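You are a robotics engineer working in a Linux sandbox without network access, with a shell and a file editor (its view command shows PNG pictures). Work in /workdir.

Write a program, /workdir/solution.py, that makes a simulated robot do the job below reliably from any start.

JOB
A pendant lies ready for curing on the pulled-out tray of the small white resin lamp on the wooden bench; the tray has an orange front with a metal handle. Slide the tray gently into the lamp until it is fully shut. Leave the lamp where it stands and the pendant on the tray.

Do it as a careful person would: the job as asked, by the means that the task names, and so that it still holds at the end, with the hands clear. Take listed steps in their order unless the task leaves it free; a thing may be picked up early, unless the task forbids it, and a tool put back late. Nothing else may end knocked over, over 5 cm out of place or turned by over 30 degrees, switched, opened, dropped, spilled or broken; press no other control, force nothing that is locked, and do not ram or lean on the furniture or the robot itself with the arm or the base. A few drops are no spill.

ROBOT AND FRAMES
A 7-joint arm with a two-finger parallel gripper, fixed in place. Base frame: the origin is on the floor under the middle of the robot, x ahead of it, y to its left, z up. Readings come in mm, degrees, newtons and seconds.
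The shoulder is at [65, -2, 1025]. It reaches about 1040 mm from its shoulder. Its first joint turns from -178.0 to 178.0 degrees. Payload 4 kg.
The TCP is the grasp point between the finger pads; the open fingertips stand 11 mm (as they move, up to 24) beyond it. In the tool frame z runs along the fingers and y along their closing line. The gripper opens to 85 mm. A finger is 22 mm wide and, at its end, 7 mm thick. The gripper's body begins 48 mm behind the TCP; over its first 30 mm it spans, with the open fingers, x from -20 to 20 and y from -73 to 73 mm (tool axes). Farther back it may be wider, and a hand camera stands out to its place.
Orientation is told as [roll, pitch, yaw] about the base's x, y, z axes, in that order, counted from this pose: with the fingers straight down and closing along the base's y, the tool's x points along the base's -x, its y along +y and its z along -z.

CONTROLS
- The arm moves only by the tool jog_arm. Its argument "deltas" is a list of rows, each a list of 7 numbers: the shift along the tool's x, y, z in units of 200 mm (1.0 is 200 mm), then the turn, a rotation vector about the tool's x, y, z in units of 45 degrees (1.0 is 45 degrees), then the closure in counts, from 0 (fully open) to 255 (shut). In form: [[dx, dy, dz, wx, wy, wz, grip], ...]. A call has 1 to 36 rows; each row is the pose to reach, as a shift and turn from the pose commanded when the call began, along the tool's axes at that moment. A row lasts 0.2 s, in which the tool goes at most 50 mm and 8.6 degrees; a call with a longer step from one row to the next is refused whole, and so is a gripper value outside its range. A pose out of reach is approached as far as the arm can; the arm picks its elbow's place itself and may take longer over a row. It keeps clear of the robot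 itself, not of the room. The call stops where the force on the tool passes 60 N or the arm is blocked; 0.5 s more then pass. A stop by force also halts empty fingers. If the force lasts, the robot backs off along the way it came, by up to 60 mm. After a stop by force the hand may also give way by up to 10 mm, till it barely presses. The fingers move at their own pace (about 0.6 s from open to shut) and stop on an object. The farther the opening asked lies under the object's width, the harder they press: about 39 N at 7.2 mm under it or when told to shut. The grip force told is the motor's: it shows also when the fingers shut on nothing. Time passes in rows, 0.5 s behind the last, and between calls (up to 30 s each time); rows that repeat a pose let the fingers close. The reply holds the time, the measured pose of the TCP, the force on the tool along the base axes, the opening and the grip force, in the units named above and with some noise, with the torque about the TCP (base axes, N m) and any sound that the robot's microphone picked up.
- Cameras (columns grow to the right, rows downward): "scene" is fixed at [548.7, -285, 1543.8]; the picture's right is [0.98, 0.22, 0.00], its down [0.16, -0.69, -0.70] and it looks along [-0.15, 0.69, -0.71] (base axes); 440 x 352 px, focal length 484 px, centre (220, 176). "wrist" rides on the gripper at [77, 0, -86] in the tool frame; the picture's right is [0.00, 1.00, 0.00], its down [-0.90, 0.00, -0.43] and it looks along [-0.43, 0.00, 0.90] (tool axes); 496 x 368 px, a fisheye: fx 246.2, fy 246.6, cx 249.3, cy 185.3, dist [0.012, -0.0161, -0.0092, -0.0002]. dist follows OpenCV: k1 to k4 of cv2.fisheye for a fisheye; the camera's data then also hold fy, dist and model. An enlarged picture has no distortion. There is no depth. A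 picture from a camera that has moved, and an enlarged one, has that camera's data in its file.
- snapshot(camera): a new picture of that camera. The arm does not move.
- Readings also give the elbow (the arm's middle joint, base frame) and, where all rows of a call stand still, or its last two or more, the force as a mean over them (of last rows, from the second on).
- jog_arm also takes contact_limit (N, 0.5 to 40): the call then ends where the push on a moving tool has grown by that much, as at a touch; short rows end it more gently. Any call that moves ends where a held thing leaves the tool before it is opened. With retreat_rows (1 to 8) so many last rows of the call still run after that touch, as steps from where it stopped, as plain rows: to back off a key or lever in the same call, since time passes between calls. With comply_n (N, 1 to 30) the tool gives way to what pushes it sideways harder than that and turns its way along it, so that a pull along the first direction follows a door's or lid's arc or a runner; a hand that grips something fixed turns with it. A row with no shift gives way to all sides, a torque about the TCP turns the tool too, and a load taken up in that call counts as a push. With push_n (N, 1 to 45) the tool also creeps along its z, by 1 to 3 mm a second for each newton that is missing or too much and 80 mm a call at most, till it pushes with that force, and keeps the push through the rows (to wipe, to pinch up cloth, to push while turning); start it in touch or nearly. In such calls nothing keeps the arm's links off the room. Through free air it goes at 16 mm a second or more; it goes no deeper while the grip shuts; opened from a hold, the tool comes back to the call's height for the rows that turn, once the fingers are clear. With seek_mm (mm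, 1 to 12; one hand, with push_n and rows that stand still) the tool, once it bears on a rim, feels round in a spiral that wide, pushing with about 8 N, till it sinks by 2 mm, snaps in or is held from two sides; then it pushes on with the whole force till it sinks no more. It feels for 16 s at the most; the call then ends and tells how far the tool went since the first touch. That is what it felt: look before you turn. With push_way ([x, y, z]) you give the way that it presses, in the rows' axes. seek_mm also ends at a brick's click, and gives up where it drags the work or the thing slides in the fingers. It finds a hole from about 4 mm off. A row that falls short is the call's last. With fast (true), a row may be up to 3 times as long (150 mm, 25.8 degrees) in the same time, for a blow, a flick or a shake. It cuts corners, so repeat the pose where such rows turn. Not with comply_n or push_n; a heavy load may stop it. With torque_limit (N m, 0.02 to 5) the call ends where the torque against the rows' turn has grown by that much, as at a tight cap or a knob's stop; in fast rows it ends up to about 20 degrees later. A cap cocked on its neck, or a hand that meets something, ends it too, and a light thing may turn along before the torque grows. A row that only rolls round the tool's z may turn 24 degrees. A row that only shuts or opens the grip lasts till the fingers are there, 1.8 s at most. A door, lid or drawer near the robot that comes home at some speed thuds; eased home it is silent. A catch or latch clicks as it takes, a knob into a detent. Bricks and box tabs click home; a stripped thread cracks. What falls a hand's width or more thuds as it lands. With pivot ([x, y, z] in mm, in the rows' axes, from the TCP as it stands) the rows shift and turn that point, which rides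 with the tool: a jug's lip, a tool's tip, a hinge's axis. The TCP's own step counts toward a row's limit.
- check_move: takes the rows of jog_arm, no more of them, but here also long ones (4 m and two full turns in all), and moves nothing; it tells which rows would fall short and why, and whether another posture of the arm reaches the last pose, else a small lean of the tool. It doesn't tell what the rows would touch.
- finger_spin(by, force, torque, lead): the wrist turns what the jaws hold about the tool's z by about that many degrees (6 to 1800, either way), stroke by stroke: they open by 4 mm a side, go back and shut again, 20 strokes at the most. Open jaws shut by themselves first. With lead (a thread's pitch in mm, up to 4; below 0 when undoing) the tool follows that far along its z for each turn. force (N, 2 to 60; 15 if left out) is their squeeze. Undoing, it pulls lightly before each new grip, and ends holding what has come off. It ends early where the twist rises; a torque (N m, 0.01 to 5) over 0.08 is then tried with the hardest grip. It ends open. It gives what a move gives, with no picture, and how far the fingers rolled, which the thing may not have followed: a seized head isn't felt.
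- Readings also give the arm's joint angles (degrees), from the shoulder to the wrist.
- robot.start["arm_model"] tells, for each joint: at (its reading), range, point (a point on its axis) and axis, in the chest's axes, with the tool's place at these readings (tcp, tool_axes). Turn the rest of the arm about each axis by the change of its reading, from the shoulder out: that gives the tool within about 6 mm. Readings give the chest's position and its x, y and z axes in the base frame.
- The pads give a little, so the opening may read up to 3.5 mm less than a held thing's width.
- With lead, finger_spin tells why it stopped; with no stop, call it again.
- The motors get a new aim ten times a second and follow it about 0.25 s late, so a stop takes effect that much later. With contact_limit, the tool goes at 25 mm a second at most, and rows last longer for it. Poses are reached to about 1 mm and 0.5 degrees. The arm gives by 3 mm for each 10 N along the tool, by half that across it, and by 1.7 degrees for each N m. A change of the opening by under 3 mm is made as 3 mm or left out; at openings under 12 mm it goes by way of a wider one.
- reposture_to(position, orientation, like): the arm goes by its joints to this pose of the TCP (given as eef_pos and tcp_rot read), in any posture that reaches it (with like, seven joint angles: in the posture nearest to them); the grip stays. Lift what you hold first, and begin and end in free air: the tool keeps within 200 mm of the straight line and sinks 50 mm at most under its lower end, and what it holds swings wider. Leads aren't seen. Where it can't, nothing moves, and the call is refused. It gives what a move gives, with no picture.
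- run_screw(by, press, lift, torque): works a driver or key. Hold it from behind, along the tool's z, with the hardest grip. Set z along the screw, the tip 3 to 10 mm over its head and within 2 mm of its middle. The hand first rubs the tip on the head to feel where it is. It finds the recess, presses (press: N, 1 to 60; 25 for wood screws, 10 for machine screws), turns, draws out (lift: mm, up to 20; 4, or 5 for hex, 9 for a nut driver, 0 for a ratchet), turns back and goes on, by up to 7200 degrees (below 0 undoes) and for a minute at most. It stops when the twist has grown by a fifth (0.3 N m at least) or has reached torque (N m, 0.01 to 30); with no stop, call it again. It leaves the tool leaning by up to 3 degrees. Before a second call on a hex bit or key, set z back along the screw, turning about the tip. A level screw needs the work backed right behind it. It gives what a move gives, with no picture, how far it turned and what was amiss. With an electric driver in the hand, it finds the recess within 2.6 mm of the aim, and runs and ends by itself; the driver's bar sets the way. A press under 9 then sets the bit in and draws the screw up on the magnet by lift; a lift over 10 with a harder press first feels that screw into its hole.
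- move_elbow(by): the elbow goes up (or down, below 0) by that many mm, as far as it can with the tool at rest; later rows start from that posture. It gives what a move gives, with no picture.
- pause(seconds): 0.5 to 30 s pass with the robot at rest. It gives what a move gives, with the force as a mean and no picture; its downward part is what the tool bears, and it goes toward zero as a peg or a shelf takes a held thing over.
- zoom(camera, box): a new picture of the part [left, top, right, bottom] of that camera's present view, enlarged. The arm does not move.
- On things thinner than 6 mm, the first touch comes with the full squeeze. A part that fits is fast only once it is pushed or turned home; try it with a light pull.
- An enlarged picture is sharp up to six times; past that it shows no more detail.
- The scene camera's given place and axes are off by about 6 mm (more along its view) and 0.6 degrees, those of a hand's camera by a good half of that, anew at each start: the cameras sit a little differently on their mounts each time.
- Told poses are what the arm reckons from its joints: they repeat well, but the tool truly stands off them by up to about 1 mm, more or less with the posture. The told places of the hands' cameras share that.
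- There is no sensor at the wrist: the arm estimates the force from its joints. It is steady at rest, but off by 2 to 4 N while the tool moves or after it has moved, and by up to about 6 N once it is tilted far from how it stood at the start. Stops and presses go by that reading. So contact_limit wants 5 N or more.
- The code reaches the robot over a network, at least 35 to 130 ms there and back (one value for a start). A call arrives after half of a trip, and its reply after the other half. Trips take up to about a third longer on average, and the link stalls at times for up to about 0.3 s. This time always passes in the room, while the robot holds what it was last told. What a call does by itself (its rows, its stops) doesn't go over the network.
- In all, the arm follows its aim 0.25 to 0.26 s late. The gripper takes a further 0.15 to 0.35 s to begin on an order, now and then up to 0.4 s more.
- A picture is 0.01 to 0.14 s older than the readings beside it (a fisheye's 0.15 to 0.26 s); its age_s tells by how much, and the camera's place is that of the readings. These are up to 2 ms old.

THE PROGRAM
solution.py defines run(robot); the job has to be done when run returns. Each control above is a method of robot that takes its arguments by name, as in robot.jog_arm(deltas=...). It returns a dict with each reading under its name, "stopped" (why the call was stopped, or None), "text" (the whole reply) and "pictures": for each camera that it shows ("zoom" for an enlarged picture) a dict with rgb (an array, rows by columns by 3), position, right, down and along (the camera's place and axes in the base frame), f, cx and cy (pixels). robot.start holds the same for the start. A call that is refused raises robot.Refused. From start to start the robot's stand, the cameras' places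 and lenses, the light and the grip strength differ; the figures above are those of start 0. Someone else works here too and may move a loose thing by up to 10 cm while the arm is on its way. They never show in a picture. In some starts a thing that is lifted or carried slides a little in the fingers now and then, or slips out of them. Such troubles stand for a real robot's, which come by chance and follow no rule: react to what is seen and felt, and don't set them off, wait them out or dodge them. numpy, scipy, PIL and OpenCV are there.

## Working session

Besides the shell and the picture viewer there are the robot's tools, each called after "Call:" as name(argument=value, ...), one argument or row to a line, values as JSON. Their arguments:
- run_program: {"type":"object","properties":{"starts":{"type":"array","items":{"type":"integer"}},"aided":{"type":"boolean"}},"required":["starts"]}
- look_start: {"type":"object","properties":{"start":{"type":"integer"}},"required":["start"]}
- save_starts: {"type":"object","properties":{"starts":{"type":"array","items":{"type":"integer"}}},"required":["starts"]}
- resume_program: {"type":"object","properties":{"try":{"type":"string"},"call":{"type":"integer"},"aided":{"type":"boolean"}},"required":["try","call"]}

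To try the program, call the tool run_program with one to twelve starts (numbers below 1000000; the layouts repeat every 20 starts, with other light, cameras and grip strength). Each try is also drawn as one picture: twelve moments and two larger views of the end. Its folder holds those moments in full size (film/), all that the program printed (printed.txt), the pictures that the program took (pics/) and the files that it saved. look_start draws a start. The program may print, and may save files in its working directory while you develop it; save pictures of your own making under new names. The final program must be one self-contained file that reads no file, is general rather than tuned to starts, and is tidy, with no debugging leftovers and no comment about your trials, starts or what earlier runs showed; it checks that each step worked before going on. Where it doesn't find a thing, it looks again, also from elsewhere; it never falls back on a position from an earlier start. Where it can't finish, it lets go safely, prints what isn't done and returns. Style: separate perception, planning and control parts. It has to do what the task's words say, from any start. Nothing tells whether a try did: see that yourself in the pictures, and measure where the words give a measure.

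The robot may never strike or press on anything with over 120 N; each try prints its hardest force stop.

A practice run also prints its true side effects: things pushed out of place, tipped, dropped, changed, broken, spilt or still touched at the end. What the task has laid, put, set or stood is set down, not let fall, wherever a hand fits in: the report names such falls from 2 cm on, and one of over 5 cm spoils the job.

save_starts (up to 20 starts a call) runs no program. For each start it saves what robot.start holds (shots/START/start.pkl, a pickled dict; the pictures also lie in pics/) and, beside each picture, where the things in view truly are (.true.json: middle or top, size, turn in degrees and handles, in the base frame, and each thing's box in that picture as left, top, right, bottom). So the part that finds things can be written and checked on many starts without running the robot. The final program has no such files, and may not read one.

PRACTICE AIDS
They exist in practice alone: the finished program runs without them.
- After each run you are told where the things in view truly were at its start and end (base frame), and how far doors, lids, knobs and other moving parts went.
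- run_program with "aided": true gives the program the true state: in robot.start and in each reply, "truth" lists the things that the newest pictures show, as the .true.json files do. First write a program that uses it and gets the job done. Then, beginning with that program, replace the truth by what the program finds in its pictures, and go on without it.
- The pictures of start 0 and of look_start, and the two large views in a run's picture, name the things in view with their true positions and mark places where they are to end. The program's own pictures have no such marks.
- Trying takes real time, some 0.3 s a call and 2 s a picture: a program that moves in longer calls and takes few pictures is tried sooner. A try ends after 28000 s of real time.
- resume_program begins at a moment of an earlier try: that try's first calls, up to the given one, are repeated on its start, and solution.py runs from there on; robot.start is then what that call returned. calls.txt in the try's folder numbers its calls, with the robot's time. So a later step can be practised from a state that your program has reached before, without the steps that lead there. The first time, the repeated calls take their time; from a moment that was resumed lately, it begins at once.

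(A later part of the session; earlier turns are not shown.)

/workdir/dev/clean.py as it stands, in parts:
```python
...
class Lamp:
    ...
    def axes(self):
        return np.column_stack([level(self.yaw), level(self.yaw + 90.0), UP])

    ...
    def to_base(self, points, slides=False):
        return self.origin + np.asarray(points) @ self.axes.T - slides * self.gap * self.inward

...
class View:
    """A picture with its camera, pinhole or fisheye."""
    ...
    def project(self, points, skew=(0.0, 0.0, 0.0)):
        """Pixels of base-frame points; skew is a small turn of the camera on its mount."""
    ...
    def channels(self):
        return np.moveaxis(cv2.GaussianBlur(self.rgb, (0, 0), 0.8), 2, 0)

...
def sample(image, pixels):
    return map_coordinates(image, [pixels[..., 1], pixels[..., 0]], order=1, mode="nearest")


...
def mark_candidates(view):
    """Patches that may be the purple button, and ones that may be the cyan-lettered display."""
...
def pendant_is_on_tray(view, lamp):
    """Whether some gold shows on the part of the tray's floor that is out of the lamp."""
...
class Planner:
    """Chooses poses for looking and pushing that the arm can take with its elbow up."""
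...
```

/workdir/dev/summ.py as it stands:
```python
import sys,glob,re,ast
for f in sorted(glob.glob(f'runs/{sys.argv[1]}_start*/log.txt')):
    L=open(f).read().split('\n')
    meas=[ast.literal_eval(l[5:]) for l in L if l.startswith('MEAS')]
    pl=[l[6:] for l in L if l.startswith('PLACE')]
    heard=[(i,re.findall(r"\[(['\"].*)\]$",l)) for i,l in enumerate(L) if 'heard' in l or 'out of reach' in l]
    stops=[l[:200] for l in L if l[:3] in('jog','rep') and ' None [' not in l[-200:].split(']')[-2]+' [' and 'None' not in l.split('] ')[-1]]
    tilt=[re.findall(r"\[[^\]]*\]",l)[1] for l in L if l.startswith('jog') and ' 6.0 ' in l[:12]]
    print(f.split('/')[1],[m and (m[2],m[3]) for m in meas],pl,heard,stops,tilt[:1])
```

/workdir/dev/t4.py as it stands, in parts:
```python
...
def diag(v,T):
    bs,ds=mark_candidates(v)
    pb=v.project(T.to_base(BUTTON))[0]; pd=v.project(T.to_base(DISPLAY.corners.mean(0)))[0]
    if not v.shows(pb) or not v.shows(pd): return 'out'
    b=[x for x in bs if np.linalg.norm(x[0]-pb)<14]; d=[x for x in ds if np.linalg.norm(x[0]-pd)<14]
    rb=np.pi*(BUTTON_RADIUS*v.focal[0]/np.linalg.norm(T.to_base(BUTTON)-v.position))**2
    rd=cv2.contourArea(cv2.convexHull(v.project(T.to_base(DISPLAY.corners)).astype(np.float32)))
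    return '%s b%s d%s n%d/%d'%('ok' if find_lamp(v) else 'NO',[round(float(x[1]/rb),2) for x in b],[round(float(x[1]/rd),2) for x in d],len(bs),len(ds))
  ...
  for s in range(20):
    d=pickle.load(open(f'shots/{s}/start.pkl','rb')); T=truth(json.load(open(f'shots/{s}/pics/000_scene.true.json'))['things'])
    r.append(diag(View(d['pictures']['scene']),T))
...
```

Call:
resume_program(
  try="008_start40",
  call=27,
)

```text
start 40: the program ran to its end; ended at 375 s after 450 calls; force stops 0; side effects: none; picture: runs/014_start40/film.png
truly, at the start (base frame, mm): resin lamp drawer middle [569.0, 167.0, 901.0], slid to 135.0 (shut 0.0, open 135.0); resin lamp start button middle [616.0, 35.0, 982.0], slid to -0.0 (shut 0.0, open 3.0); resin pendant middle [586.0, 154.0, 897.0], turned -45.0 degrees; resin pendant middle [490.0, -19.0, 883.0], turned -45.0 degrees; resin lamp middle [690.0, 46.0, 927.0], turned -135.0 degrees; top left findings chest drawer middle [641.0, 47.0, 743.0], slid to 0.0 (shut 0.0, open 325.0); polishing cloth middle [598.0, -211.0, 881.0], its own corners [[498.0, -208.0, 881.0], [593.0, -308.0, 881.0], [695.0, -216.0, 881.0], [600.0, -116.0, 881.0]], 100% lying open; polisher bowl middle [331.0, -307.0, 1015.0], turned -135.0 degrees
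truly, at the end (base frame, mm): resin lamp drawer middle [652.0, 83.0, 901.0], slid to 16.7 (shut 0.0, open 135.0); resin lamp start button middle [616.0, 35.0, 982.0], slid to -0.0 (shut 0.0, open 3.0); resin lamp middle [690.0, 46.0, 927.0], turned -135.0 degrees; resin pendant middle [490.0, -19.0, 883.0], turned -45.0 degrees; top left findings chest drawer middle [641.0, 47.0, 743.0], slid to 0.0 (shut 0.0, open 325.0); second left findings chest drawer middle [641.0, 47.0, 604.0], slid to 0.0 (shut 0.0, open 325.0); polishing cloth middle [598.0, -211.0, 881.0], its own corners [[498.0, -208.0, 881.0], [593.0, -308.0, 881.0], [695.0, -216.0, 881.0], [600.0, -116.0, 881.0]], 100% lying open
truly, parts that move: resin lamp drawer slides from 0 (shut) to 135 (open) mm: 135 at the start, 16.7 to 135 on the way, 16.7 at the end; resin lamp start button slides from 0 (shut) to 3 (open) mm: -0 at the start, -0 to -0 on the way, -0 at the end; top left findings chest drawer slides from 0 (shut) to 325 (open) mm: 0 at the start, 0 to 0 on the way, 0 at the end; second left findings chest drawer slides from 0 (shut) to 325 (open) mm: 0 at the start, 0 to 0 on the way, 0 at the end
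```

```bash
cd /workdir && cat $(ls -d runs/* | tail -1)/log.txt
```

```text
rx.6 std 0.35 top [1.3, 1.0, 0.7, 0.6, 0.6, 0.4, 0.4, 0.4]
rx1 std 0.45 top [1.4, 1.3, 0.7, 0.6, 0.6, 0.6, 0.5, 0.5]
ry.6 std 0.39 top [1.1, 1.0, 0.7, 0.7, 0.7, 0.7, 0.6, 0.5]
rz.6 std 0.35 top [0.9, 0.9, 0.8, 0.8, 0.7, 0.7, 0.5, 0.5]
z1.1 std 0.49 top [1.1, 1.0, 1.0, 0.8, 0.7, 0.7, 0.6, 0.6]
z.6 std 0.44 top [1.2, 1.1, 1.0, 0.9, 0.9, 0.8, 0.6, 0.5]
z2.5 std 0.54 top [1.1, 0.9, 0.9, 0.8, 0.8, 0.8, 0.8, 0.7]
y.6 std 0.50 top [1.1, 1.0, 1.0, 0.8, 0.8, 0.8, 0.7, 0.7]
rx2.5 std 0.41 top [1.1, 0.8, 0.7, 0.7, 0.6, 0.6, 0.6, 0.6]
```

```bash
cd /workdir && python3 -c "
import pickle,numpy as np
D=pickle.load(open('runs/014_start40/d.pkl','rb'))
u=np.array([1,-1,0])/2**.5; v=np.array([1,1,0])/2**.5
for n in ['rx.6','rz.6','rx1']:
    P,J=D[n]; P=P-P[0]; k=np.arange(len(P))
    print(n,'\n u',np.round(P@u-.15*k,1).tolist(),'\n v',np.round(P@v,1).tolist(),'\n z',np.round(P[:,2],1).tolist())
"
```

```text
rx.6 
 u [0.0, -0.2, -0.3, -0.5, -0.5, 0.2, -0.3, -0.6, -1.1, -1.1, -0.9, -0.5, -0.7, -0.7, -0.8, -0.6, -1.1, -1.1, -0.9, -0.9, -1.0, -1.1, -1.5, -1.3, -0.5, -0.4, -0.7, -1.0, -1.2, -1.6, -0.5, -1.0, -1.1, -1.4, -1.4, -1.5, -1.5, -1.3, -1.5, -1.5, -1.1, -1.3, -1.4, -1.6, -1.7, -1.2, -1.4, -1.5, -1.8] 
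 v [0.0, 0.2, 0.3, 0.4, 0.4, 0.4, 0.4, 0.1, -0.3, -0.4, 0.4, -0.1, -0.2, -0.2, 0.1, 0.1, -0.4, -0.4, 0.6, 0.4, 0.3, 0.1, -0.0, 0.3, -0.1, -0.1, 0.2, 0.2, 0.6, 0.8, 0.2, 0.5, 0.2, 0.1, 0.1, -0.1, -0.2, 0.7, 0.2, -0.1, -0.2, -0.5, -0.4, -0.4, 0.0, -0.2, -0.3, -0.1, 0.1] 
 z [0.0, 0.1, 0.2, -0.2, -0.3, -0.6, -1.0, -1.1, -0.9, -0.7, -0.5, -1.3, -1.2, -1.0, -1.1, -0.9, -1.4, -1.3, -0.9, -1.1, -1.4, -1.7, -2.2, -1.9, -2.0, -1.8, -2.0, -2.3, -1.8, -1.9, -1.9, -1.8, -1.9, -2.0, -1.4, -2.1, -2.0, -2.0, -2.1, -1.9, -2.8, -2.9, -2.7, -2.6, -2.3, -2.3, -3.0, -2.8, -2.8]
rz.6 
 u [0.0, -0.3, -0.4, -0.1, -0.3, -0.3, -0.5, -0.1, 0.4, -0.2, 0.3, 0.3, -0.0, -0.0, 0.3, 0.2, -0.1, -0.2, -0.3, -0.4, -0.3, -0.3, -0.6, -0.8, -0.8, -0.8, -0.8, -1.2, -0.2, -0.8, -0.1, -0.3, -0.6, -0.6, -0.7, -1.0, -1.1, -1.1, -0.5, 0.1, -0.4, -0.4, -0.5, -0.9, -0.7, -0.1, -0.5, -0.8, -0.6] 
 v [0.0, 0.1, 0.3, -0.5, 0.1, 0.0, 0.2, -0.4, 0.6, 0.1, 0.1, -0.4, -0.4, -0.5, 0.3, 0.6, 0.4, 0.2, 0.3, -0.3, 0.1, 0.0, 0.3, 0.4, 0.0, 0.0, 0.0, -0.1, 0.1, 0.3, -0.3, -0.2, -0.1, 0.0, -0.1, -0.1, 0.1, -0.4, 0.3, -0.1, -0.1, -0.2, 0.0, -0.1, 0.3, -0.1, 0.1, -0.1, -0.1] 
 z [0.0, 0.2, 0.2, 0.3, 0.2, 0.1, 0.4, -0.1, 0.1, 0.1, -0.2, -0.5, -0.3, -0.5, -0.4, -0.2, -0.4, -0.7, -0.5, -0.9, -0.9, -1.0, -0.7, -0.7, -1.2, -0.7, -0.9, -0.9, -1.3, -1.5, -1.6, -1.4, -1.4, -1.4, -1.6, -1.4, -1.4, -2.0, -1.9, -1.9, -2.1, -2.3, -2.1, -1.9, -2.4, -2.0, -2.1, -2.3, -2.1]
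rx1 
 u [0.0, 1.1, 0.2, -0.0, -0.2, -0.3, 0.7, 0.2, 0.1, 0.4, 0.2, -0.0, 0.1, 0.2, 0.2, -0.1, -0.4, -0.1, -0.4, -0.4, 0.1, 0.0, 0.5, -0.6, -0.4, -0.4, -0.4, -0.2, -0.4, -0.4, -0.9, -0.1, -0.8, -0.6, -1.1, -0.7, -0.7, -0.5, -0.8, -0.8, -0.5, -0.2, -0.2, -0.4, -0.6, -0.6, -1.0, -0.7, -0.8] 
 v [0.0, -0.2, -0.1, -0.1, -0.2, 0.1, 0.0, -0.3, -0.5, -0.1, -0.4, -0.6, -0.6, -0.8, -0.4, -0.6, -0.4, 0.1, -0.2, 0.1, -0.4, -0.1, -0.3, 0.2, 0.2, -0.3, -0.4, -0.5, -0.3, 0.1, 0.2, -0.6, -0.4, -0.7, -0.4, 0.1, 0.0, -0.2, -0.4, -0.6, -0.6, -0.3, -0.6, -0.1, -0.1, -0.8, 0.1, -0.1, -0.1] 
 z [0.0, 0.4, -0.3, -0.3, -0.4, -0.6, 0.1, -0.3, -0.2, -0.8, -1.0, -0.7, -0.7, -1.2, -0.9, -0.8, -1.2, -0.8, -1.2, -0.7, -1.2, -1.0, -1.3, -1.2, -0.8, -1.5, -2.0, -2.0, -2.4, -1.3, -1.6, -2.4, -2.3, -2.0, -2.2, -2.0, -1.7, -2.5, -2.1, -2.1, -3.0, -2.2, -3.0, -2.5, -3.0, -3.6, -2.5, -3.8, -3.0]
```

```bash
cd /workdir && cat > solution.py <<'EOF'
import numpy as np, pickle
from scipy.spatial.transform import Rotation as Rot
FD=np.diag([-1.,1,-1]); u=np.array([1,-1,0])/2**.5; v=np.array([1,1,0])/2**.5
def run(robot):
    f=open('log.txt','w'); o=robot.start
    R=Rot.from_euler('xyz',o['tcp_rot'],degrees=True).as_matrix()@FD
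    def jog(d,w=(0,0,0),n=1,**k): return robot.jog_arm(deltas=[[*(np.array(d)/200*j/n).tolist(),*(np.array(w)/45*j/n).tolist(),255] for j in range(1,n+1)],**k)
    d=R.T@u
    for name,(st,n,kw) in {'1':(1.,1,{}),'-1cl':(-1.,1,dict(contact_limit=8)),'.4':(.4,1,{}),'-3/4':(-3,4,{})}.items():
        P=[];J=[]
        o=jog(-d*3); o=jog(d*3,n=6); P.append(o['eef_pos']); J.append(o['joint angles'])
        for k in range(16):
            o=jog([0,0,0],[0,0,st],n,**kw); P.append(o['eef_pos']); J.append(o['joint angles'])
        P=np.array(P)-P[0]; J=np.array(J)
        print(name,'\n u',np.round(P@u,1).tolist(),'\n v',np.round(P@v,1).tolist(),'\n z',np.round(P[:,2],1).tolist(),'\n j7',J[:,6].tolist(),'\n range',np.round(np.ptp(J,axis=0),1),file=f,flush=True)
EOF
```

```text
(no output)
```

Call:
resume_program(
  try="008_start40",
  call=27,
)

```text
start 40: the program ran to its end; ended at 106 s after 72 calls; force stops 0; side effects: none; picture: runs/015_start40/film.png
truly, at the start (base frame, mm): resin lamp drawer middle [569.0, 167.0, 901.0], slid to 135.0 (shut 0.0, open 135.0); resin lamp start button middle [616.0, 35.0, 982.0], slid to -0.0 (shut 0.0, open 3.0); resin pendant middle [586.0, 154.0, 897.0], turned -45.0 degrees; resin pendant middle [490.0, -19.0, 883.0], turned -45.0 degrees; resin lamp middle [690.0, 46.0, 927.0], turned -135.0 degrees; top left findings chest drawer middle [641.0, 47.0, 743.0], slid to 0.0 (shut 0.0, open 325.0); polishing cloth middle [598.0, -211.0, 881.0], its own corners [[498.0, -208.0, 881.0], [593.0, -308.0, 881.0], [695.0, -216.0, 881.0], [600.0, -116.0, 881.0]], 100% lying open; polisher bowl middle [331.0, -307.0, 1015.0], turned -135.0 degrees
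truly, at the end (base frame, mm): resin lamp drawer middle [652.0, 83.0, 901.0], slid to 16.7 (shut 0.0, open 135.0); resin lamp start button middle [616.0, 35.0, 982.0], slid to -0.0 (shut 0.0, open 3.0); resin pendant middle [670.0, 70.0, 897.0], turned -45.0 degrees; resin lamp middle [690.0, 46.0, 927.0], turned -135.0 degrees; resin pendant middle [490.0, -19.0, 883.0], turned -45.0 degrees; top left findings chest drawer middle [641.0, 47.0, 743.0], slid to 0.0 (shut 0.0, open 325.0); resin lamp plug middle [841.0, -105.0, 955.0], turned -135.0 degrees; polishing cloth middle [598.0, -211.0, 881.0], its own corners [[498.0, -208.0, 881.0], [593.0, -308.0, 881.0], [695.0, -216.0, 881.0], [600.0, -116.0, 881.0]], 100% lying open; second left findings chest drawer middle [641.0, 47.0, 604.0], slid to 0.0 (shut 0.0, open 325.0)
truly, parts that move: resin lamp drawer slides from 0 (shut) to 135 (open) mm: 135 at the start, 16.7 to 135 on the way, 16.7 at the end; resin lamp start button slides from 0 (shut) to 3 (open) mm: -0 at the start, -0 to -0 on the way, -0 at the end; top left findings chest drawer slides from 0 (shut) to 325 (open) mm: 0 at the start, 0 to 0 on the way, 0 at the end; second left findings chest drawer slides from 0 (shut) to 325 (open) mm: 0 at the start, 0 to 0 on the way, 0 at the end
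```

```bash
cd /workdir && cat $(ls -d runs/* | tail -1)/log.txt
```

```text
1 
 u [0.0, 0.3, 0.1, 0.3, 0.6, 1.1, 1.0, 1.1, 0.7, 1.0, 0.8, 0.8, 1.0, 1.0, 1.3, 1.1, 0.1] 
 v [0.0, -0.0, -0.0, -0.0, 0.8, 0.6, 0.6, 0.4, 0.1, 0.3, 0.5, 0.1, 0.1, 0.4, -0.1, 0.1, 0.8] 
 z [0.0, 0.2, 0.2, 0.2, 0.0, -0.3, 0.3, 0.0, 0.2, 0.4, -0.1, 0.2, -0.3, -0.1, -0.3, 0.1, -0.3] 
 j7 [103.6, 102.8, 101.5, 100.6, 100.0, 99.0, 98.1, 97.0, 96.2, 95.5, 94.4, 93.9, 92.9, 91.7, 91.3, 90.1, 88.8] 
 range [ 2.4  0.4  3.5  0.6  1.8  0.9 14.8]
-1cl 
 u [0.0, -1.1, -0.6, -0.2, -0.4, -0.4, -0.4, -0.6, -0.1, -0.1, -0.6, 0.0, -0.6, -0.3, -0.5, -0.6, 0.4] 
 v [0.0, 0.2, 0.2, 0.4, 0.3, 0.5, 0.4, 0.4, 0.1, -0.0, 0.6, 0.1, 0.6, 0.3, 0.5, 0.6, 0.1] 
 z [0.0, 0.6, -0.1, -0.2, 0.1, -0.4, -0.5, -0.2, 0.0, 0.2, 0.0, -0.1, 0.2, -0.2, 0.1, -0.2, 0.2] 
 j7 [88.9, 90.0, 91.2, 91.7, 92.5, 93.2, 94.4, 95.2, 96.0, 97.3, 97.6, 98.9, 99.2, 100.4, 101.5, 102.0, 103.1] 
 range [ 2.9  0.5  4.5  0.6  2.5  0.9 14.2]
.4 
 u [0.0, -0.1, -0.1, -0.1, -0.1, -0.4, -0.5, -0.5, -0.5, -0.6, -0.6, -0.6, -0.4, -0.6, -0.5, -0.5, -0.9] 
 v [0.0, 0.1, 0.1, 0.2, 0.0, 0.1, 0.1, 0.1, 0.1, 0.0, 0.0, 0.1, -0.1, -0.1, -0.1, 0.1, 0.2] 
 z [0.0, -0.1, -0.2, -0.1, -0.3, -0.2, -0.3, -0.2, -0.5, -0.2, -0.4, -0.3, -0.5, -0.2, -0.5, -0.4, -0.5] 
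 j7 [103.0, 102.6, 102.6, 102.1, 101.3, 101.2, 101.2, 100.8, 100.0, 99.6, 99.5, 99.1, 98.7, 98.2, 98.2, 97.8, 97.0] 
 range [1.  0.3 1.4 0.5 0.8 0.7 6. ]
-3/4 
 u [0.0, -0.1, 0.1, 0.1, 0.1, 0.9, 0.4, 0.6, 0.1, 1.1, 0.4, 0.4, 0.5, 0.6, 0.6, 0.3, 0.8] 
 v [0.0, 0.2, 0.5, 0.6, 0.4, 0.2, 0.6, 0.2, 0.7, 0.0, 0.4, 0.5, 0.1, 0.2, 1.0, 0.3, 0.3] 
 z [0.0, 0.0, -0.3, -0.1, 0.1, -0.2, 0.1, 0.0, -0.3, -0.3, 0.0, -0.1, -0.1, -0.3, 0.3, 0.1, -0.3] 
 j7 [96.9, 99.5, 102.6, 105.9, 108.3, 111.5, 113.8, 116.6, 118.6, 121.5, 124.7, 127.1, 129.7, 132.1, 135.0, 137.2, 140.0] 
 range [ 7.1  0.5 11.1  0.8  6.   1.7 43.1]
```

```bash
cd /workdir && python3 - <<'EOF'
s=open('/workdir/dev/clean.py').read()+open('/workdir/dev/exp_thud.txt').read()
s=s.replace('VARIANTS',"""{'plain0.5':(0.5,alt(0,0)),'rxalt':(0.5,alt(3,1.5)),'rxsteady':(0.6,lambda k:np.eye(6)[3]*0.55*(abs((k+7)%28-14)-7)),'rxalt1':(0.5,alt(3,0.9))}""").replace('REPS','30').replace('(g-4.5)','(g-3.5)')
open('/workdir/solution.py','w').write(s)
EOF
```

```text
(no output)
```

Call:
resume_program(
  try="008_start40",
  call=28,
  aided=true,
)

```text
start 40: the program ran to its end; ended at 3685 s after 1543 calls; force stops 0; side effects: none; picture: runs/016_start40/film.png
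truly, at the start (base frame, mm): resin lamp drawer middle [569.0, 167.0, 901.0], slid to 135.0 (shut 0.0, open 135.0); resin lamp start button middle [616.0, 35.0, 982.0], slid to -0.0 (shut 0.0, open 3.0); resin pendant middle [586.0, 154.0, 897.0], turned -45.0 degrees; resin pendant middle [490.0, -19.0, 883.0], turned -45.0 degrees; resin lamp middle [690.0, 46.0, 927.0], turned -135.0 degrees; top left findings chest drawer middle [641.0, 47.0, 743.0], slid to 0.0 (shut 0.0, open 325.0); polishing cloth middle [598.0, -211.0, 881.0], its own corners [[498.0, -208.0, 881.0], [593.0, -308.0, 881.0], [695.0, -216.0, 881.0], [600.0, -116.0, 881.0]], 100% lying open; polisher bowl middle [331.0, -307.0, 1015.0], turned -135.0 degrees
truly, at the end (base frame, mm): resin lamp drawer middle [670.0, 53.0, 901.0], slid to 0.0 (shut 0.0, open 135.0); resin lamp start button middle [624.0, 12.0, 982.0], slid to -0.0 (shut 0.0, open 3.0); resin lamp middle [698.0, 28.0, 927.0], turned -131.0 degrees; resin pendant middle [490.0, -19.0, 883.0], turned -45.0 degrees; top left findings chest drawer middle [641.0, 47.0, 743.0], slid to 0.0 (shut 0.0, open 325.0); second left findings chest drawer middle [641.0, 47.0, 604.0], slid to 0.0 (shut 0.0, open 325.0); polishing cloth middle [598.0, -211.0, 881.0], its own corners [[498.0, -208.0, 881.0], [593.0, -308.0, 881.0], [695.0, -216.0, 881.0], [600.0, -116.0, 881.0]], 100% lying open
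truly, parts that move: resin lamp drawer slides from 0 (shut) to 135 (open) mm: 135 at the start, -0 to 135 on the way, 0 at the end; resin lamp start button slides from 0 (shut) to 3 (open) mm: -0 at the start, -0 to -0 on the way, -0 at the end; top left findings chest drawer slides from 0 (shut) to 325 (open) mm: 0 at the start, 0 to 0 on the way, 0 at the end; second left findings chest drawer slides from 0 (shut) to 325 (open) mm: 0 at the start, 0 to 0 on the way, 0 at the end
{'plain0.5': [0, 0, 1, 1, 0, 1, 0, 0, 1, 0, 0, 0, 0, 0, 0, 0, 1, 0, 0, 0, 1, 1, 0, 1, 0, 1, 0, 0, 1, 0], 'rxalt': [0, 1, 0, 0, 0, 1, 1, 1, 1, 0, 0, 0, 0, 0, 0, 0, 1, 0, 0, 0, 0, 0, 0, 0, 1, 1, 1, 0, 0, 1], 'rxsteady': [1, 0, 0, 0, 0, 0, 0, 0, 0, 0, 0, 1, 0, 0, 1, 0, 0, 0, 0, 1, 0, 0, 0, 0, 0, 1, 1, 0, 0, 0], 'rxalt1': [1, 0, 1, 1, 0, 1, 0, 0, 1, 0, 0, 0, 0, 0, 0, 0, 1, 0, 1, 0, 1, 0, 0, 1, 0, 1, 0, 1, 0, 0]}
```

```bash
cd /workdir && sort -s -k1,1 $(ls -d runs/* | tail -1)/log.txt | awk '{n[$1]++; t[$1]+=$5; if ($4>0.05) o[$1]++} END {for (k in n) print k, t[k]"/"n[k], "left open", o[k]+0}'
```

```text
rxalt1 11/30 left open 0
rxsteady 6/30 left open 0
plain0.5 10/30 left open 0
rxalt 10/30 left open 0
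```

```bash
cd /workdir && python3 - <<'EOF'
import pickle,json
M={}
for s,m in {6:'hand1',9:'hand2',13:'hand3',17:'hand4',11:'stale',18:'alarm',3:'lost'}.items():
    d=pickle.load(open(f'shots/{s}/start.pkl','rb')); M[tuple(d['eef_pos'])]=m
w=open('dev/logwrap.txt').read().replace("def run(robot): _run(_R(robot))","")+f'''
MODES={M!r}
def run(robot):
    global measure_lamp, front_is_in_place, find_lamp
    m=min(MODES.items(),key=lambda kv:np.linalg.norm(np.subtract(kv[0],robot.start['eef_pos'])))[1]; print(m)
    if m.startswith('hand'):
        h=Planner._hands; k=int(m[4]); Planner._hands=lambda s,l:h(s,l)[k:]+h(s,l)[:k]
    if m=='stale':
        g=measure_lamp; n=[0]
        def measure_lamp(v,r):
            l=g(v,r); n[0]+=1
            if n[0]==1: return replace(l,origin=l.origin+25*l.axes[:,1]-5*l.inward)
            if n[0]==3: return replace(l,origin=l.origin-30*l.inward)
            return l
    if m=='alarm':
        front_is_in_place=lambda v,l:False
    if m=='lost':
        g=find_lamp; n=[0]
        def find_lamp(v):
            n[0]+=1
            return None if n[0] in (1,2,3,4,5,8) else g(v)
    _run(_R(robot))
'''
open('solution.py','w').write(open('dev/clean.py').read()+w)
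EOF
```

```text
(no output)
```

Call:
run_program(
  starts=[6,9,13,17,11,18,3],
)

```text
start 6: the program ran to its end; ended at 72 s after 38 calls; force stops 0; side effects: none; picture: runs/017_start6/film.png
truly, at the start (base frame, mm): resin lamp drawer middle [569.0, 167.0, 901.0], slid to 135.0 (shut 0.0, open 135.0); jewellery polisher lid middle [331.0, -302.0, 1056.0], turned to -0.0 degrees (shut 0.0, open 105.0); polisher bowl middle [331.0, -307.0, 1015.0], turned -135.0 degrees; jewellery polisher felt disc middle [333.0, -305.0, 988.0], turned to -0.0 degrees (shut 0.0, open 360.0); jewellery polisher middle [319.0, -290.0, 966.0], turned -135.0 degrees; resin pendant middle [490.0, -19.0, 883.0], turned -45.0 degrees; jewellery polisher start button middle [227.0, -269.0, 987.0], slid to -0.0 (shut 0.0, open 3.0); polishing cloth middle [598.0, -211.0, 881.0], its own corners [[498.0, -208.0, 881.0], [593.0, -308.0, 881.0], [695.0, -216.0, 881.0], [600.0, -116.0, 881.0]], 100% lying open; resin lamp start button middle [616.0, 35.0, 982.0], slid to -0.0 (shut 0.0, open 3.0); jewellery polisher cord middle [444.0, -408.0, 892.0]; jewellery polisher plug middle [487.0, -459.0, 955.0], turned -135.0 degrees; resin lamp middle [690.0, 46.0, 927.0], turned -135.0 degrees; resin pendant middle [586.0, 154.0, 897.0], turned -45.0 degrees; bangle middle [170.0, -396.0, 883.0], turned -45.0 degrees; bangle middle [106.0, -332.0, 883.0], turned -45.0 degrees; resin lamp cord middle [799.0, -56.0, 892.0]
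truly, at the end (base frame, mm): resin lamp drawer middle [664.0, 72.0, 901.0], slid to 0.0 (shut 0.0, open 135.0); resin lamp start button middle [616.0, 35.0, 982.0], slid to -0.0 (shut 0.0, open 3.0); resin lamp middle [690.0, 46.0, 927.0], turned -135.0 degrees; resin pendant middle [490.0, -19.0, 883.0], turned -45.0 degrees; top left findings chest drawer middle [641.0, 47.0, 743.0], slid to 0.0 (shut 0.0, open 325.0); resin lamp plug middle [841.0, -105.0, 955.0], turned -135.0 degrees; polishing cloth middle [598.0, -211.0, 881.0], its own corners [[498.0, -208.0, 881.0], [593.0, -308.0, 881.0], [695.0, -216.0, 881.0], [600.0, -116.0, 881.0]], 100% lying open
truly, parts that move: resin lamp drawer slides from 0 (shut) to 135 (open) mm: 135 at the start, -0 to 135 on the way, 0 at the end; jewellery polisher lid turns from 0 (shut) to 105 (open) degrees: -0 at the start, -0 to -0 on the way, -0 at the end; jewellery polisher felt disc turns from 0 (shut) to 360 (open) degrees: -0 at the start, -0 to -0 on the way, -0 at the end; jewellery polisher start button slides from 0 (shut) to 3 (open) mm: -0 at the start, -0 to -0 on the way, -0 at the end; resin lamp start button slides from 0 (shut) to 3 (open) mm: -0 at the start, -0 to -0 on the way, -0 at the end; top left findings chest drawer slides from 0 (shut) to 325 (open) mm: 0 at the start, 0 to 0 on the way, 0 at the end; second left findings chest drawer slides from 0 (shut) to 325 (open) mm: 0 at the start, 0 to 0 on the way, 0 at the end
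hand1
The tray is shut; the lamp is seen within 1 mm of where it stood.

start 9: the program ran to its end; ended at 59 s after 38 calls; force stops 0; side effects: none; picture: runs/017_start9/film.png
truly, at the start (base frame, mm): resin lamp drawer middle [569.0, 167.0, 901.0], slid to 135.0 (shut 0.0, open 135.0); resin pendant middle [587.0, 154.0, 897.0], turned -45.0 degrees; resin lamp start button middle [616.0, 35.0, 982.0], slid to -0.0 (shut 0.0, open 3.0); resin pendant middle [490.0, -19.0, 883.0], turned -45.0 degrees
truly, at the end (base frame, mm): resin lamp drawer middle [664.0, 71.0, 901.0], slid to 0.0 (shut 0.0, open 135.0); resin lamp start button middle [616.0, 35.0, 982.0], slid to -0.0 (shut 0.0, open 3.0); resin lamp middle [690.0, 45.0, 927.0], turned -135.0 degrees; resin pendant middle [682.0, 58.0, 897.0], turned -45.0 degrees; resin pendant middle [490.0, -19.0, 883.0], turned -45.0 degrees; top left findings chest drawer middle [641.0, 47.0, 743.0], slid to 0.0 (shut 0.0, open 325.0); resin lamp plug middle [841.0, -105.0, 955.0], turned -135.0 degrees; polishing cloth middle [598.0, -212.0, 881.0], its own corners [[498.0, -208.0, 881.0], [592.0, -308.0, 881.0], [695.0, -216.0, 881.0], [600.0, -117.0, 881.0]], 100% lying open
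truly, parts that move: resin lamp drawer slides from 0 (shut) to 135 (open) mm: 135 at the start, -0 to 135 on the way, 0 at the end; resin lamp start button slides from 0 (shut) to 3 (open) mm: -0 at the start, -0 to -0 on the way, -0 at the end; top left findings chest drawer slides from 0 (shut) to 325 (open) mm: 0 at the start, 0 to 0 on the way, 0 at the end; second left findings chest drawer slides from 0 (shut) to 325 (open) mm: 0 at the start, 0 to 0 on the way, 0 at the end
hand2
The tray is shut; the lamp is seen within 1 mm of where it stood.

start 13: the program ran to its end; ended at 62 s after 38 calls; force stops 0; side effects: none; picture: runs/017_start13/film.png
truly, at the start (base frame, mm): resin lamp drawer middle [639.0, 238.0, 901.0], slid to 135.0 (shut 0.0, open 135.0); resin pendant middle [657.0, 225.0, 897.0], turned -45.0 degrees; resin pendant middle [561.0, 52.0, 883.0], turned -45.0 degrees
truly, at the end (base frame, mm): resin lamp drawer middle [735.0, 142.0, 901.0], slid to 0.0 (shut 0.0, open 135.0); resin lamp start button middle [687.0, 105.0, 982.0], slid to -0.0 (shut 0.0, open 3.0); resin pendant middle [561.0, 52.0, 883.0], turned -45.0 degrees; resin lamp middle [761.0, 116.0, 927.0], turned -135.0 degrees; resin pendant middle [753.0, 129.0, 897.0], turned -45.0 degrees; top left findings chest drawer middle [712.0, 117.0, 743.0], slid to 0.0 (shut 0.0, open 325.0); polishing cloth middle [669.0, -141.0, 881.0], its own corners [[568.0, -137.0, 881.0], [663.0, -237.0, 881.0], [766.0, -146.0, 881.0], [671.0, -46.0, 881.0]], 100% lying open; resin lamp plug middle [912.0, -35.0, 955.0], turned -135.0 degrees; jewellery polisher lid middle [401.0, -232.0, 1056.0], turned to -0.0 degrees (shut 0.0, open 105.0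)
truly, parts that move: resin lamp drawer slides from 0 (shut) to 135 (open) mm: 135 at the start, -0 to 135 on the way, 0 at the end; resin lamp start button slides from 0 (shut) to 3 (open) mm: -0 at the start, -0 to -0 on the way, -0 at the end; top left findings chest drawer slides from 0 (shut) to 325 (open) mm: 0 at the start, 0 to 0 on the way, 0 at the end; second left findings chest drawer slides from 0 (shut) to 325 (open) mm: 0 at the start, 0 to 0 on the way, 0 at the end; jewellery polisher lid turns from 0 (shut) to 105 (open) degrees: -0 at the start, -0 to -0 on the way, -0 at the end
hand3
The tray is shut; the lamp is seen within 2 mm of where it stood.

start 17: the program ran to its end; ended at 63 s after 38 calls; force stops 0; side effects: none; picture: runs/017_start17/film.png
truly, at the start (base frame, mm): resin lamp drawer middle [604.0, 202.0, 901.0], slid to 135.0 (shut 0.0, open 135.0)
truly, at the end (base frame, mm): resin lamp drawer middle [699.0, 107.0, 901.0], slid to 0.0 (shut 0.0, open 135.0); resin lamp start button middle [651.0, 70.0, 982.0], slid to -0.0 (shut 0.0, open 3.0); resin lamp middle [726.0, 81.0, 927.0], turned -135.0 degrees; resin pendant middle [526.0, 17.0, 883.0], turned -45.0 degrees; top left findings chest drawer middle [677.0, 82.0, 743.0], slid to 0.0 (shut 0.0, open 325.0); resin lamp plug middle [876.0, -70.0, 955.0], turned -135.0 degrees
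truly, parts that move: resin lamp drawer slides from 0 (shut) to 135 (open) mm: 135 at the start, -0 to 135 on the way, 0 at the end; resin lamp start button slides from 0 (shut) to 3 (open) mm: -0 at the start, -0 to -0 on the way, -0 at the end; top left findings chest drawer slides from 0 (shut) to 325 (open) mm: 0 at the start, 0 to 0 on the way, 0 at the end; second left findings chest drawer slides from 0 (shut) to 325 (open) mm: 0 at the start, 0 to 0 on the way, 0 at the end
hand4
The tray is shut; the lamp is seen within 1 mm of where it stood.

start 11: the program ran to its end; ended at 87 s after 65 calls; force stops 0; side effects: none; picture: runs/017_start11/film.png
truly, at the start (base frame, mm): resin lamp drawer middle [604.0, 202.0, 901.0], slid to 135.0 (shut 0.0, open 135.0); resin pendant middle [622.0, 189.0, 897.0], turned -45.0 degrees; resin lamp start button middle [651.0, 70.0, 982.0], slid to -0.0 (shut 0.0, open 3.0); resin pendant middle [526.0, 17.0, 883.0], turned -45.0 degrees; resin lamp middle [725.0, 81.0, 927.0], turned -135.0 degrees
truly, at the end (base frame, mm): resin lamp drawer middle [699.0, 107.0, 901.0], slid to 0.0 (shut 0.0, open 135.0); resin lamp start button middle [651.0, 70.0, 982.0], slid to -0.0 (shut 0.0, open 3.0); resin lamp middle [725.0, 81.0, 927.0], turned -135.0 degrees; resin pendant middle [717.0, 94.0, 897.0], turned -45.0 degrees; resin pendant middle [526.0, 17.0, 883.0], turned -45.0 degrees; top left findings chest drawer middle [677.0, 82.0, 743.0], slid to 0.0 (shut 0.0, open 325.0); resin lamp plug middle [876.0, -70.0, 955.0], turned -135.0 degrees; polishing cloth middle [634.0, -176.0, 881.0], its own corners [[533.0, -172.0, 881.0], [628.0, -272.0, 881.0], [731.0, -181.0, 881.0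], [635.0, -81.0, 881.0]], 100% lying open
truly, parts that move: resin lamp drawer slides from 0 (shut) to 135 (open) mm: 135 at the start, -0 to 135 on the way, 0 at the end; resin lamp start button slides from 0 (shut) to 3 (open) mm: -0 at the start, -0 to -0 on the way, -0 at the end; top left findings chest drawer slides from 0 (shut) to 325 (open) mm: 0 at the start, 0 to 0 on the way, 0 at the end; second left findings chest drawer slides from 0 (shut) to 325 (open) mm: 0 at the start, 0 to 0 on the way, 0 at the end
stale
The tray is shut; the lamp is seen within 26 mm of where it stood.

start 18: the program ran to its end; ended at 72 s after 52 calls; force stops 0; side effects: none; picture: runs/017_start18/film.png
truly, at the start (base frame, mm): resin lamp drawer middle [604.0, 202.0, 901.0], slid to 135.0 (shut 0.0, open 135.0); resin pendant middle [622.0, 189.0, 897.0], turned -45.0 degrees; resin lamp start button middle [651.0, 70.0, 982.0], slid to -0.0 (shut 0.0, open 3.0); resin pendant middle [526.0, 17.0, 883.0], turned -45.0 degrees; resin lamp middle [725.0, 81.0, 927.0], turned -135.0 degrees
truly, at the end (base frame, mm): resin lamp drawer middle [699.0, 107.0, 901.0], slid to 0.0 (shut 0.0, open 135.0); resin lamp start button middle [651.0, 70.0, 982.0], slid to -0.0 (shut 0.0, open 3.0); resin lamp middle [725.0, 81.0, 927.0], turned -135.0 degrees; resin pendant middle [526.0, 17.0, 883.0], turned -45.0 degrees; top left findings chest drawer middle [677.0, 82.0, 743.0], slid to 0.0 (shut 0.0, open 325.0); resin lamp plug middle [876.0, -70.0, 955.0], turned -135.0 degrees; polishing cloth middle [634.0, -176.0, 881.0], its own corners [[533.0, -172.0, 881.0], [628.0, -272.0, 881.0], [731.0, -181.0, 881.0], [635.0, -81.0,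 881.0]], 100% lying open
truly, parts that move: resin lamp drawer slides from 0 (shut) to 135 (open) mm: 135 at the start, -0 to 135 on the way, 0 at the end; resin lamp start button slides from 0 (shut) to 3 (open) mm: -0 at the start, -0 to -0 on the way, -0 at the end; top left findings chest drawer slides from 0 (shut) to 325 (open) mm: 0 at the start, 0 to 0 on the way, 0 at the end; second left findings chest drawer slides from 0 (shut) to 325 (open) mm: 0 at the start, 0 to 0 on the way, 0 at the end
alarm
The tray is shut; the lamp is seen within 1 mm of where it stood.

start 3: the program ran to its end; ended at 96 s after 59 calls; force stops 0; side effects: none; picture: runs/017_start3/film.png
truly, at the start (base frame, mm): resin lamp drawer middle [569.0, 167.0, 901.0], slid to 135.0 (shut 0.0, open 135.0); jewellery polisher lid middle [331.0, -302.0, 1056.0], turned to -0.0 degrees (shut 0.0, open 105.0); polisher bowl middle [331.0, -307.0, 1015.0], turned -135.0 degrees; jewellery polisher felt disc middle [333.0, -305.0, 988.0], turned to -0.0 degrees (shut 0.0, open 360.0); jewellery polisher middle [319.0, -290.0, 966.0], turned -135.0 degrees; resin pendant middle [490.0, -19.0, 883.0], turned -45.0 degrees; jewellery polisher start button middle [227.0, -269.0, 987.0], slid to -0.0 (shut 0.0, open 3.0); polishing cloth middle [598.0, -211.0, 881.0], its own corners [[498.0, -208.0, 881.0], [593.0, -308.0, 881.0], [695.0, -216.0, 881.0], [600.0, -116.0, 881.0]], 100% lying open; resin lamp start button middle [616.0, 35.0, 982.0], slid to -0.0 (shut 0.0, open 3.0); jewellery polisher cord middle [444.0, -408.0, 892.0]; jewellery polisher plug middle [487.0, -459.0, 955.0], turned -135.0 degrees; resin lamp middle [690.0, 46.0, 927.0],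 turned -135.0 degrees; top right findings chest drawer middle [342.0, -252.0, 743.0], slid to 0.0 (shut 0.0, open 325.0); resin pendant middle [586.0, 154.0, 897.0], turned -45.0 degrees; bangle middle [170.0, -396.0, 883.0], turned -45.0 degrees; bangle middle [106.0, -332.0, 883.0], turned -45.0 degrees
truly, at the end (base frame, mm): resin lamp drawer middle [664.0, 72.0, 901.0], slid to 0.0 (shut 0.0, open 135.0); resin lamp start button middle [616.0, 35.0, 982.0], slid to -0.0 (shut 0.0, open 3.0); resin lamp middle [690.0, 46.0, 927.0], turned -135.0 degrees; resin pendant middle [682.0, 59.0, 897.0], turned -45.0 degrees; resin pendant middle [490.0, -19.0, 883.0], turned -45.0 degrees; top left findings chest drawer middle [641.0, 47.0, 743.0], slid to 0.0 (shut 0.0, open 325.0); resin lamp plug middle [841.0, -105.0, 955.0], turned -135.0 degrees; polishing cloth middle [598.0, -211.0, 881.0], its own corners [[498.0, -208.0, 881.0], [593.0, -308.0, 881.0], [695.0, -216.0, 881.0], [600.0, -116.0, 881.0]], 100% lying open
truly, parts that move: resin lamp drawer slides from 0 (shut) to 135 (open) mm: 135 at the start, -0 to 135 on the way, 0 at the end; jewellery polisher lid turns from 0 (shut) to 105 (open) degrees: -0 at the start, -0 to -0 on the way, -0 at the end; jewellery polisher felt disc turns from 0 (shut) to 360 (open) degrees: -0 at the start, -0 to -0 on the way, -0 at the end; jewellery polisher start button slides from 0 (shut) to 3 (open) mm: -0 at the start, -0 to -0 on the way, -0 at the end; resin lamp start button slides from 0 (shut) to 3 (open) mm: -0 at the start, -0 to -0 on the way, -0 at the end; top right findings chest drawer slides from 0 (shut) to 325 (open) mm: 0 at the start, 0 to 0 on the way, 0 at the end; top left findings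 chest drawer slides from 0 (shut) to 325 (open) mm: 0 at the start, 0 to 0 on the way, 0 at the end; second left findings chest drawer slides from 0 (shut) to 325 (open) mm: 0 at the start, 0 to 0 on the way, 0 at the end
lost
The tray is shut; the lamp is seen within 1 mm of where it stood.
```

```bash
cd /workdir && python3 dev/summ.py 017
```

```text
017_start11 [(134.84, [1.0, 1.0, 0.95]), (134.57, [1.0, 1.0, 0.96]), (20.56, [1.0, 0.84, 0.77]), (20.26, [1.0, 0.76, 0.81]), (19.0, [1.0, 0.82, 0.8]), (-0.04, [1.0, 0.68, 0.95])] ['False [0.11 0.   0.3  0.9 ]', 'True [0.58 0.57 0.48 0.99]', 'False [ 0.    0.    0.   -0.04]', 'True [0.51 0.52 0.51 0.93]', 'True [0.56 0.5  0.36 0.93]'] [(37, ["'heard: thud'"])] [] ['[0.0, -19.7, -45.4]']
017_start13 [(134.32, [1.0, 0.99, 0.94]), (12.88, [0.82, 0.9, 0.87]), (0.06, [1.0, 0.76, 0.92])] ['True [1.   1.   0.36 1.  ]', 'True [0.69 1.   0.34 1.  ]'] [(19, ["'heard: thud'"])] [] ['[-0.3, -34.6, -5.3]']
017_start17 [(134.56, [1.0, 0.97, 0.95]), (17.45, [1.0, 0.9, 0.89]), (0.32, [1.0, 0.94, 0.92])] ['True [1.   1.   0.82 1.  ]', 'True [1.   1.   0.83 0.95]'] [] [] ['[0.1, -25.2, -69.9]']
017_start18 [(134.77, [1.0, 1.0, 0.95]), (134.68, [1.0, 1.0, 0.95]), (19.92, [1.0, 0.97, 0.81]), (19.92, [1.0, 0.95, 0.79]), (-0.11, [1.0, 0.9, 0.95])] [] [] [] ['[0.2, -20.0, -45.5]']
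017_start3 [(134.58, [1.0, 0.98, 0.95]), (13.9, [1.0, 0.76, 0.8]), (-0.04, [1.0, 0.61, 0.95])] ['True [0.59 0.58 0.8  0.93]', 'True [0.51 0.55 0.56 0.93]'] [] [] ['[0.3, -19.9, -45.7]']
017_start6 [(134.35, [1.0, 0.99, 0.96]), (23.02, [1.0, 0.93, 0.76]), (-0.24, [1.0, 0.96, 0.95])] ['True [1.   1.   0.48 1.  ]', 'True [1.   1.   0.31 1.  ]'] [] [] ['[0.1, -25.1, -24.9]']
017_start9 [(134.13, [1.0, 1.0, 0.93]), (16.85, [1.0, 0.91, 0.85]), (-0.28, [1.0, 0.82, 0.96])] ['True [0.86 0.84 0.4  0.94]', 'True [0.83 0.84 0.38 0.94]'] [] [] ['[-0.1, -32.0, -45.0]']
```

```bash
cd /workdir && cat > dev/t5.py <<'EOF'
import sys,glob,json,os; sys.path.insert(0,'dev')
from clean import *
from PIL import Image
from multiprocessing import Pool
def load(p):
    d=json.load(open(p[:-4]+'.json')); d['rgb']=np.asarray(Image.open(p).convert('RGB')); return d
AUG={'none':{}, 'dark':dict(g=.7),'bright':dict(g=1.2),'warm':dict(c=(1.07,1,.9)),'cool':dict(c=(.92,1,1.08)),'green':dict(c=(.96,1.05,.96)),'magenta':dict(c=(1.04,.95,1.04)),'blur':dict(b=1.0),'noise':dict(n=6)}
def aug(d,g=1,c=(1,1,1),b=0,n=0):
    x=d['rgb'].astype(np.float32)*g*np.float32(c)
    if b: x=cv2.GaussianBlur(x,(0,0),b)
    if n: x=x+np.random.default_rng(0).normal(0,n,x.shape)
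    return View({**d,'rgb':np.clip(x,0,255).astype(np.uint8)})
def one(r):
    ps=sorted(glob.glob(r+'/pics/*.png')); out=[]
    for i,p in enumerate(ps):
        if 'zoom' not in p: continue
        w,z=load(ps[i-1]),load(p); ref=None
        for k,a in AUG.items():
            ro=find_lamp(aug(w,**a)); v=aug(z,**a); l=ro and measure_lamp(v,ro)
            if k=='none': ref=l
            out.append((k,os.path.basename(r),round(ref.gap),'nofind' if ro is None else 'nomeas' if l is None else l.gap-ref.gap, ref.gap>100 and l and pendant_is_on_tray(v,l)))
    sv=load(ps[3])
    for k,a in AUG.items(): out.append((k,os.path.basename(r),'survey','nofind' if find_lamp(aug(sv,**a)) is None else 0.,False))
    return out
if __name__=='__main__':
    R=sum(Pool(4).map(one,sorted(glob.glob('runs/008_*')+glob.glob('runs/007_*'))),[])
    for k in AUG:
        r=[x for x in R if x[0]==k]; d=np.array([x[3] for x in r if not isinstance(x[3],str)])
        print(k,len(r),'max|d| %.2f'%np.abs(d).max(),'pendant',sum(bool(x[4]) for x in r),[x[1:4] for x in r if isinstance(x[3],str)])
EOF
nproc; time OMP_NUM_THREADS=1 python3 dev/t5.py
```

```text
2
none 56 max|d| 0.00 pendant 14 []
dark 56 max|d| 0.19 pendant 14 []
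bright 56 max|d| 0.07 pendant 14 []
warm 56 max|d| 0.13 pendant 12 [('007_start19', 'survey', 'nofind'), ('007_start5', 'survey', 'nofind'), ('007_start7', 'survey', 'nofind'), ('008_start26', 'survey', 'nofind'), ('008_start29', 'survey', 'nofind'), ('008_start31', 135, 'nofind'), ('008_start31', 'survey', 'nofind'), ('008_start37', 'survey', 'nofind'), ('008_start38', 'survey', 'nofind'), ('008_start40', 'survey', 'nofind'), ('008_start41', 'survey', 'nofind'), ('008_start42', 'survey', 'nofind'), ('008_start43', 135, 'nofind'), ('008_start43', 16, 'nofind'), ('008_start43', 0, 'nofind'), ('008_start43', 'survey', 'nofind')]
cool 56 max|d| 0.09 pendant 14 []
green 56 max|d| 0.11 pendant 14 []
magenta 56 max|d| 0.20 pendant 13 [('008_start33', 135, 'nomeas'), ('008_start33', 'survey', 'nofind')]
blur 56 max|d| 0.20 pendant 14 []
noise 56 max|d| 0.24 pendant 14 []
real	1m21.584s
user	2m29.919s
sys	0m0.849s
```

```bash
cd /workdir && cat > dev/t6.py <<'EOF'
import sys,glob,os; sys.path.insert(0,'dev')
from t5 import *
for r in sorted(glob.glob('runs/008_*')+glob.glob('runs/007_*')+glob.glob('runs/017_*')):
    ps=[p for p in sorted(glob.glob(r+'/pics/*wrist.png'))][1:]
    for p in ps:
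        v=View(load(p)); l=find_lamp(v)
        if l is not None: break
    ch=v.channels(); px=v.project(l.to_base(BUTTON))[0]
    x,y=np.round(px).astype(int); patch=ch[:,y-3:y+4,x-3:x+4].reshape(3,-1)
    hood=np.array([sample(c,v.project(l.to_base([(70,yy,95) for yy in(-60,-20,20,60)]))) for c in ch]).mean(1)
    B,D=mark_candidates(v); b=min(B,key=lambda q:np.linalg.norm(q[0]-px))
    rad=BUTTON_RADIUS*v.focal[0]/np.linalg.norm(l.to_base(BUTTON)-v.position)
    print(r[5:],'button',np.median(patch,1).round(),'hood',hood.round(),'area ratio %.2f'%(b[1]/np.pi/rad**2),len(B),len(D))
EOF
python3 dev/t6.py
```

```text
007_start14 button [183. 159. 211.] hood [255. 255. 255.] area ratio 0.99 2 4
007_start19 button [206. 176. 225.] hood [255. 255. 255.] area ratio 0.98 1 3
007_start5 button [191. 166. 218.] hood [254. 254. 254.] area ratio 0.88 1 3
007_start7 button [168. 140. 185.] hood [254. 244. 237.] area ratio 0.74 1 4
008_start26 button [192. 172. 212.] hood [250. 250. 248.] area ratio 0.92 1 3
008_start29 button [202. 176. 223.] hood [254. 254. 254.] area ratio 0.89 1 3
008_start31 button [184. 153. 203.] hood [254. 251. 245.] area ratio 0.90 2 3
008_start33 button [157. 137. 189.] hood [239. 239. 240.] area ratio 0.95 1 3
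008_start37 button [191. 167. 210.] hood [246. 243. 243.] area ratio 0.99 2 4
008_start38 button [190. 159. 217.] hood [254. 254. 254.] area ratio 0.96 1 3
008_start40 button [178. 157. 198.] hood [241. 240. 233.] area ratio 0.87 1 3
008_start41 button [185. 157. 201.] hood [255. 255. 247.] area ratio 0.84 1 3
008_start42 button [177. 146. 187.] hood [242. 229. 220.] area ratio 0.72 1 3
008_start43 button [174. 135. 183.] hood [250. 232. 224.] area ratio 0.40 2 2
017_start11 button [216. 194. 243.] hood [254. 255. 255.] area ratio 0.91 1 3
017_start13 button [164. 140. 185.] hood [234. 233. 227.] area ratio 0.88 1 3
017_start17 button [212. 179. 222.] hood [255. 255. 254.] area ratio 0.94 2 3
017_start18 button [201. 179. 227.] hood [255. 255. 255.] area ratio 0.96 1 3
017_start3 button [180. 157. 193.] hood [245. 235. 228.] area ratio 0.87 1 2
017_start6 button [178. 156. 196.] hood [249. 243. 238.] area ratio 0.89 1 3
017_start9 button [219. 191. 240.] hood [254. 254. 254.] area ratio 0.96 2 3
```

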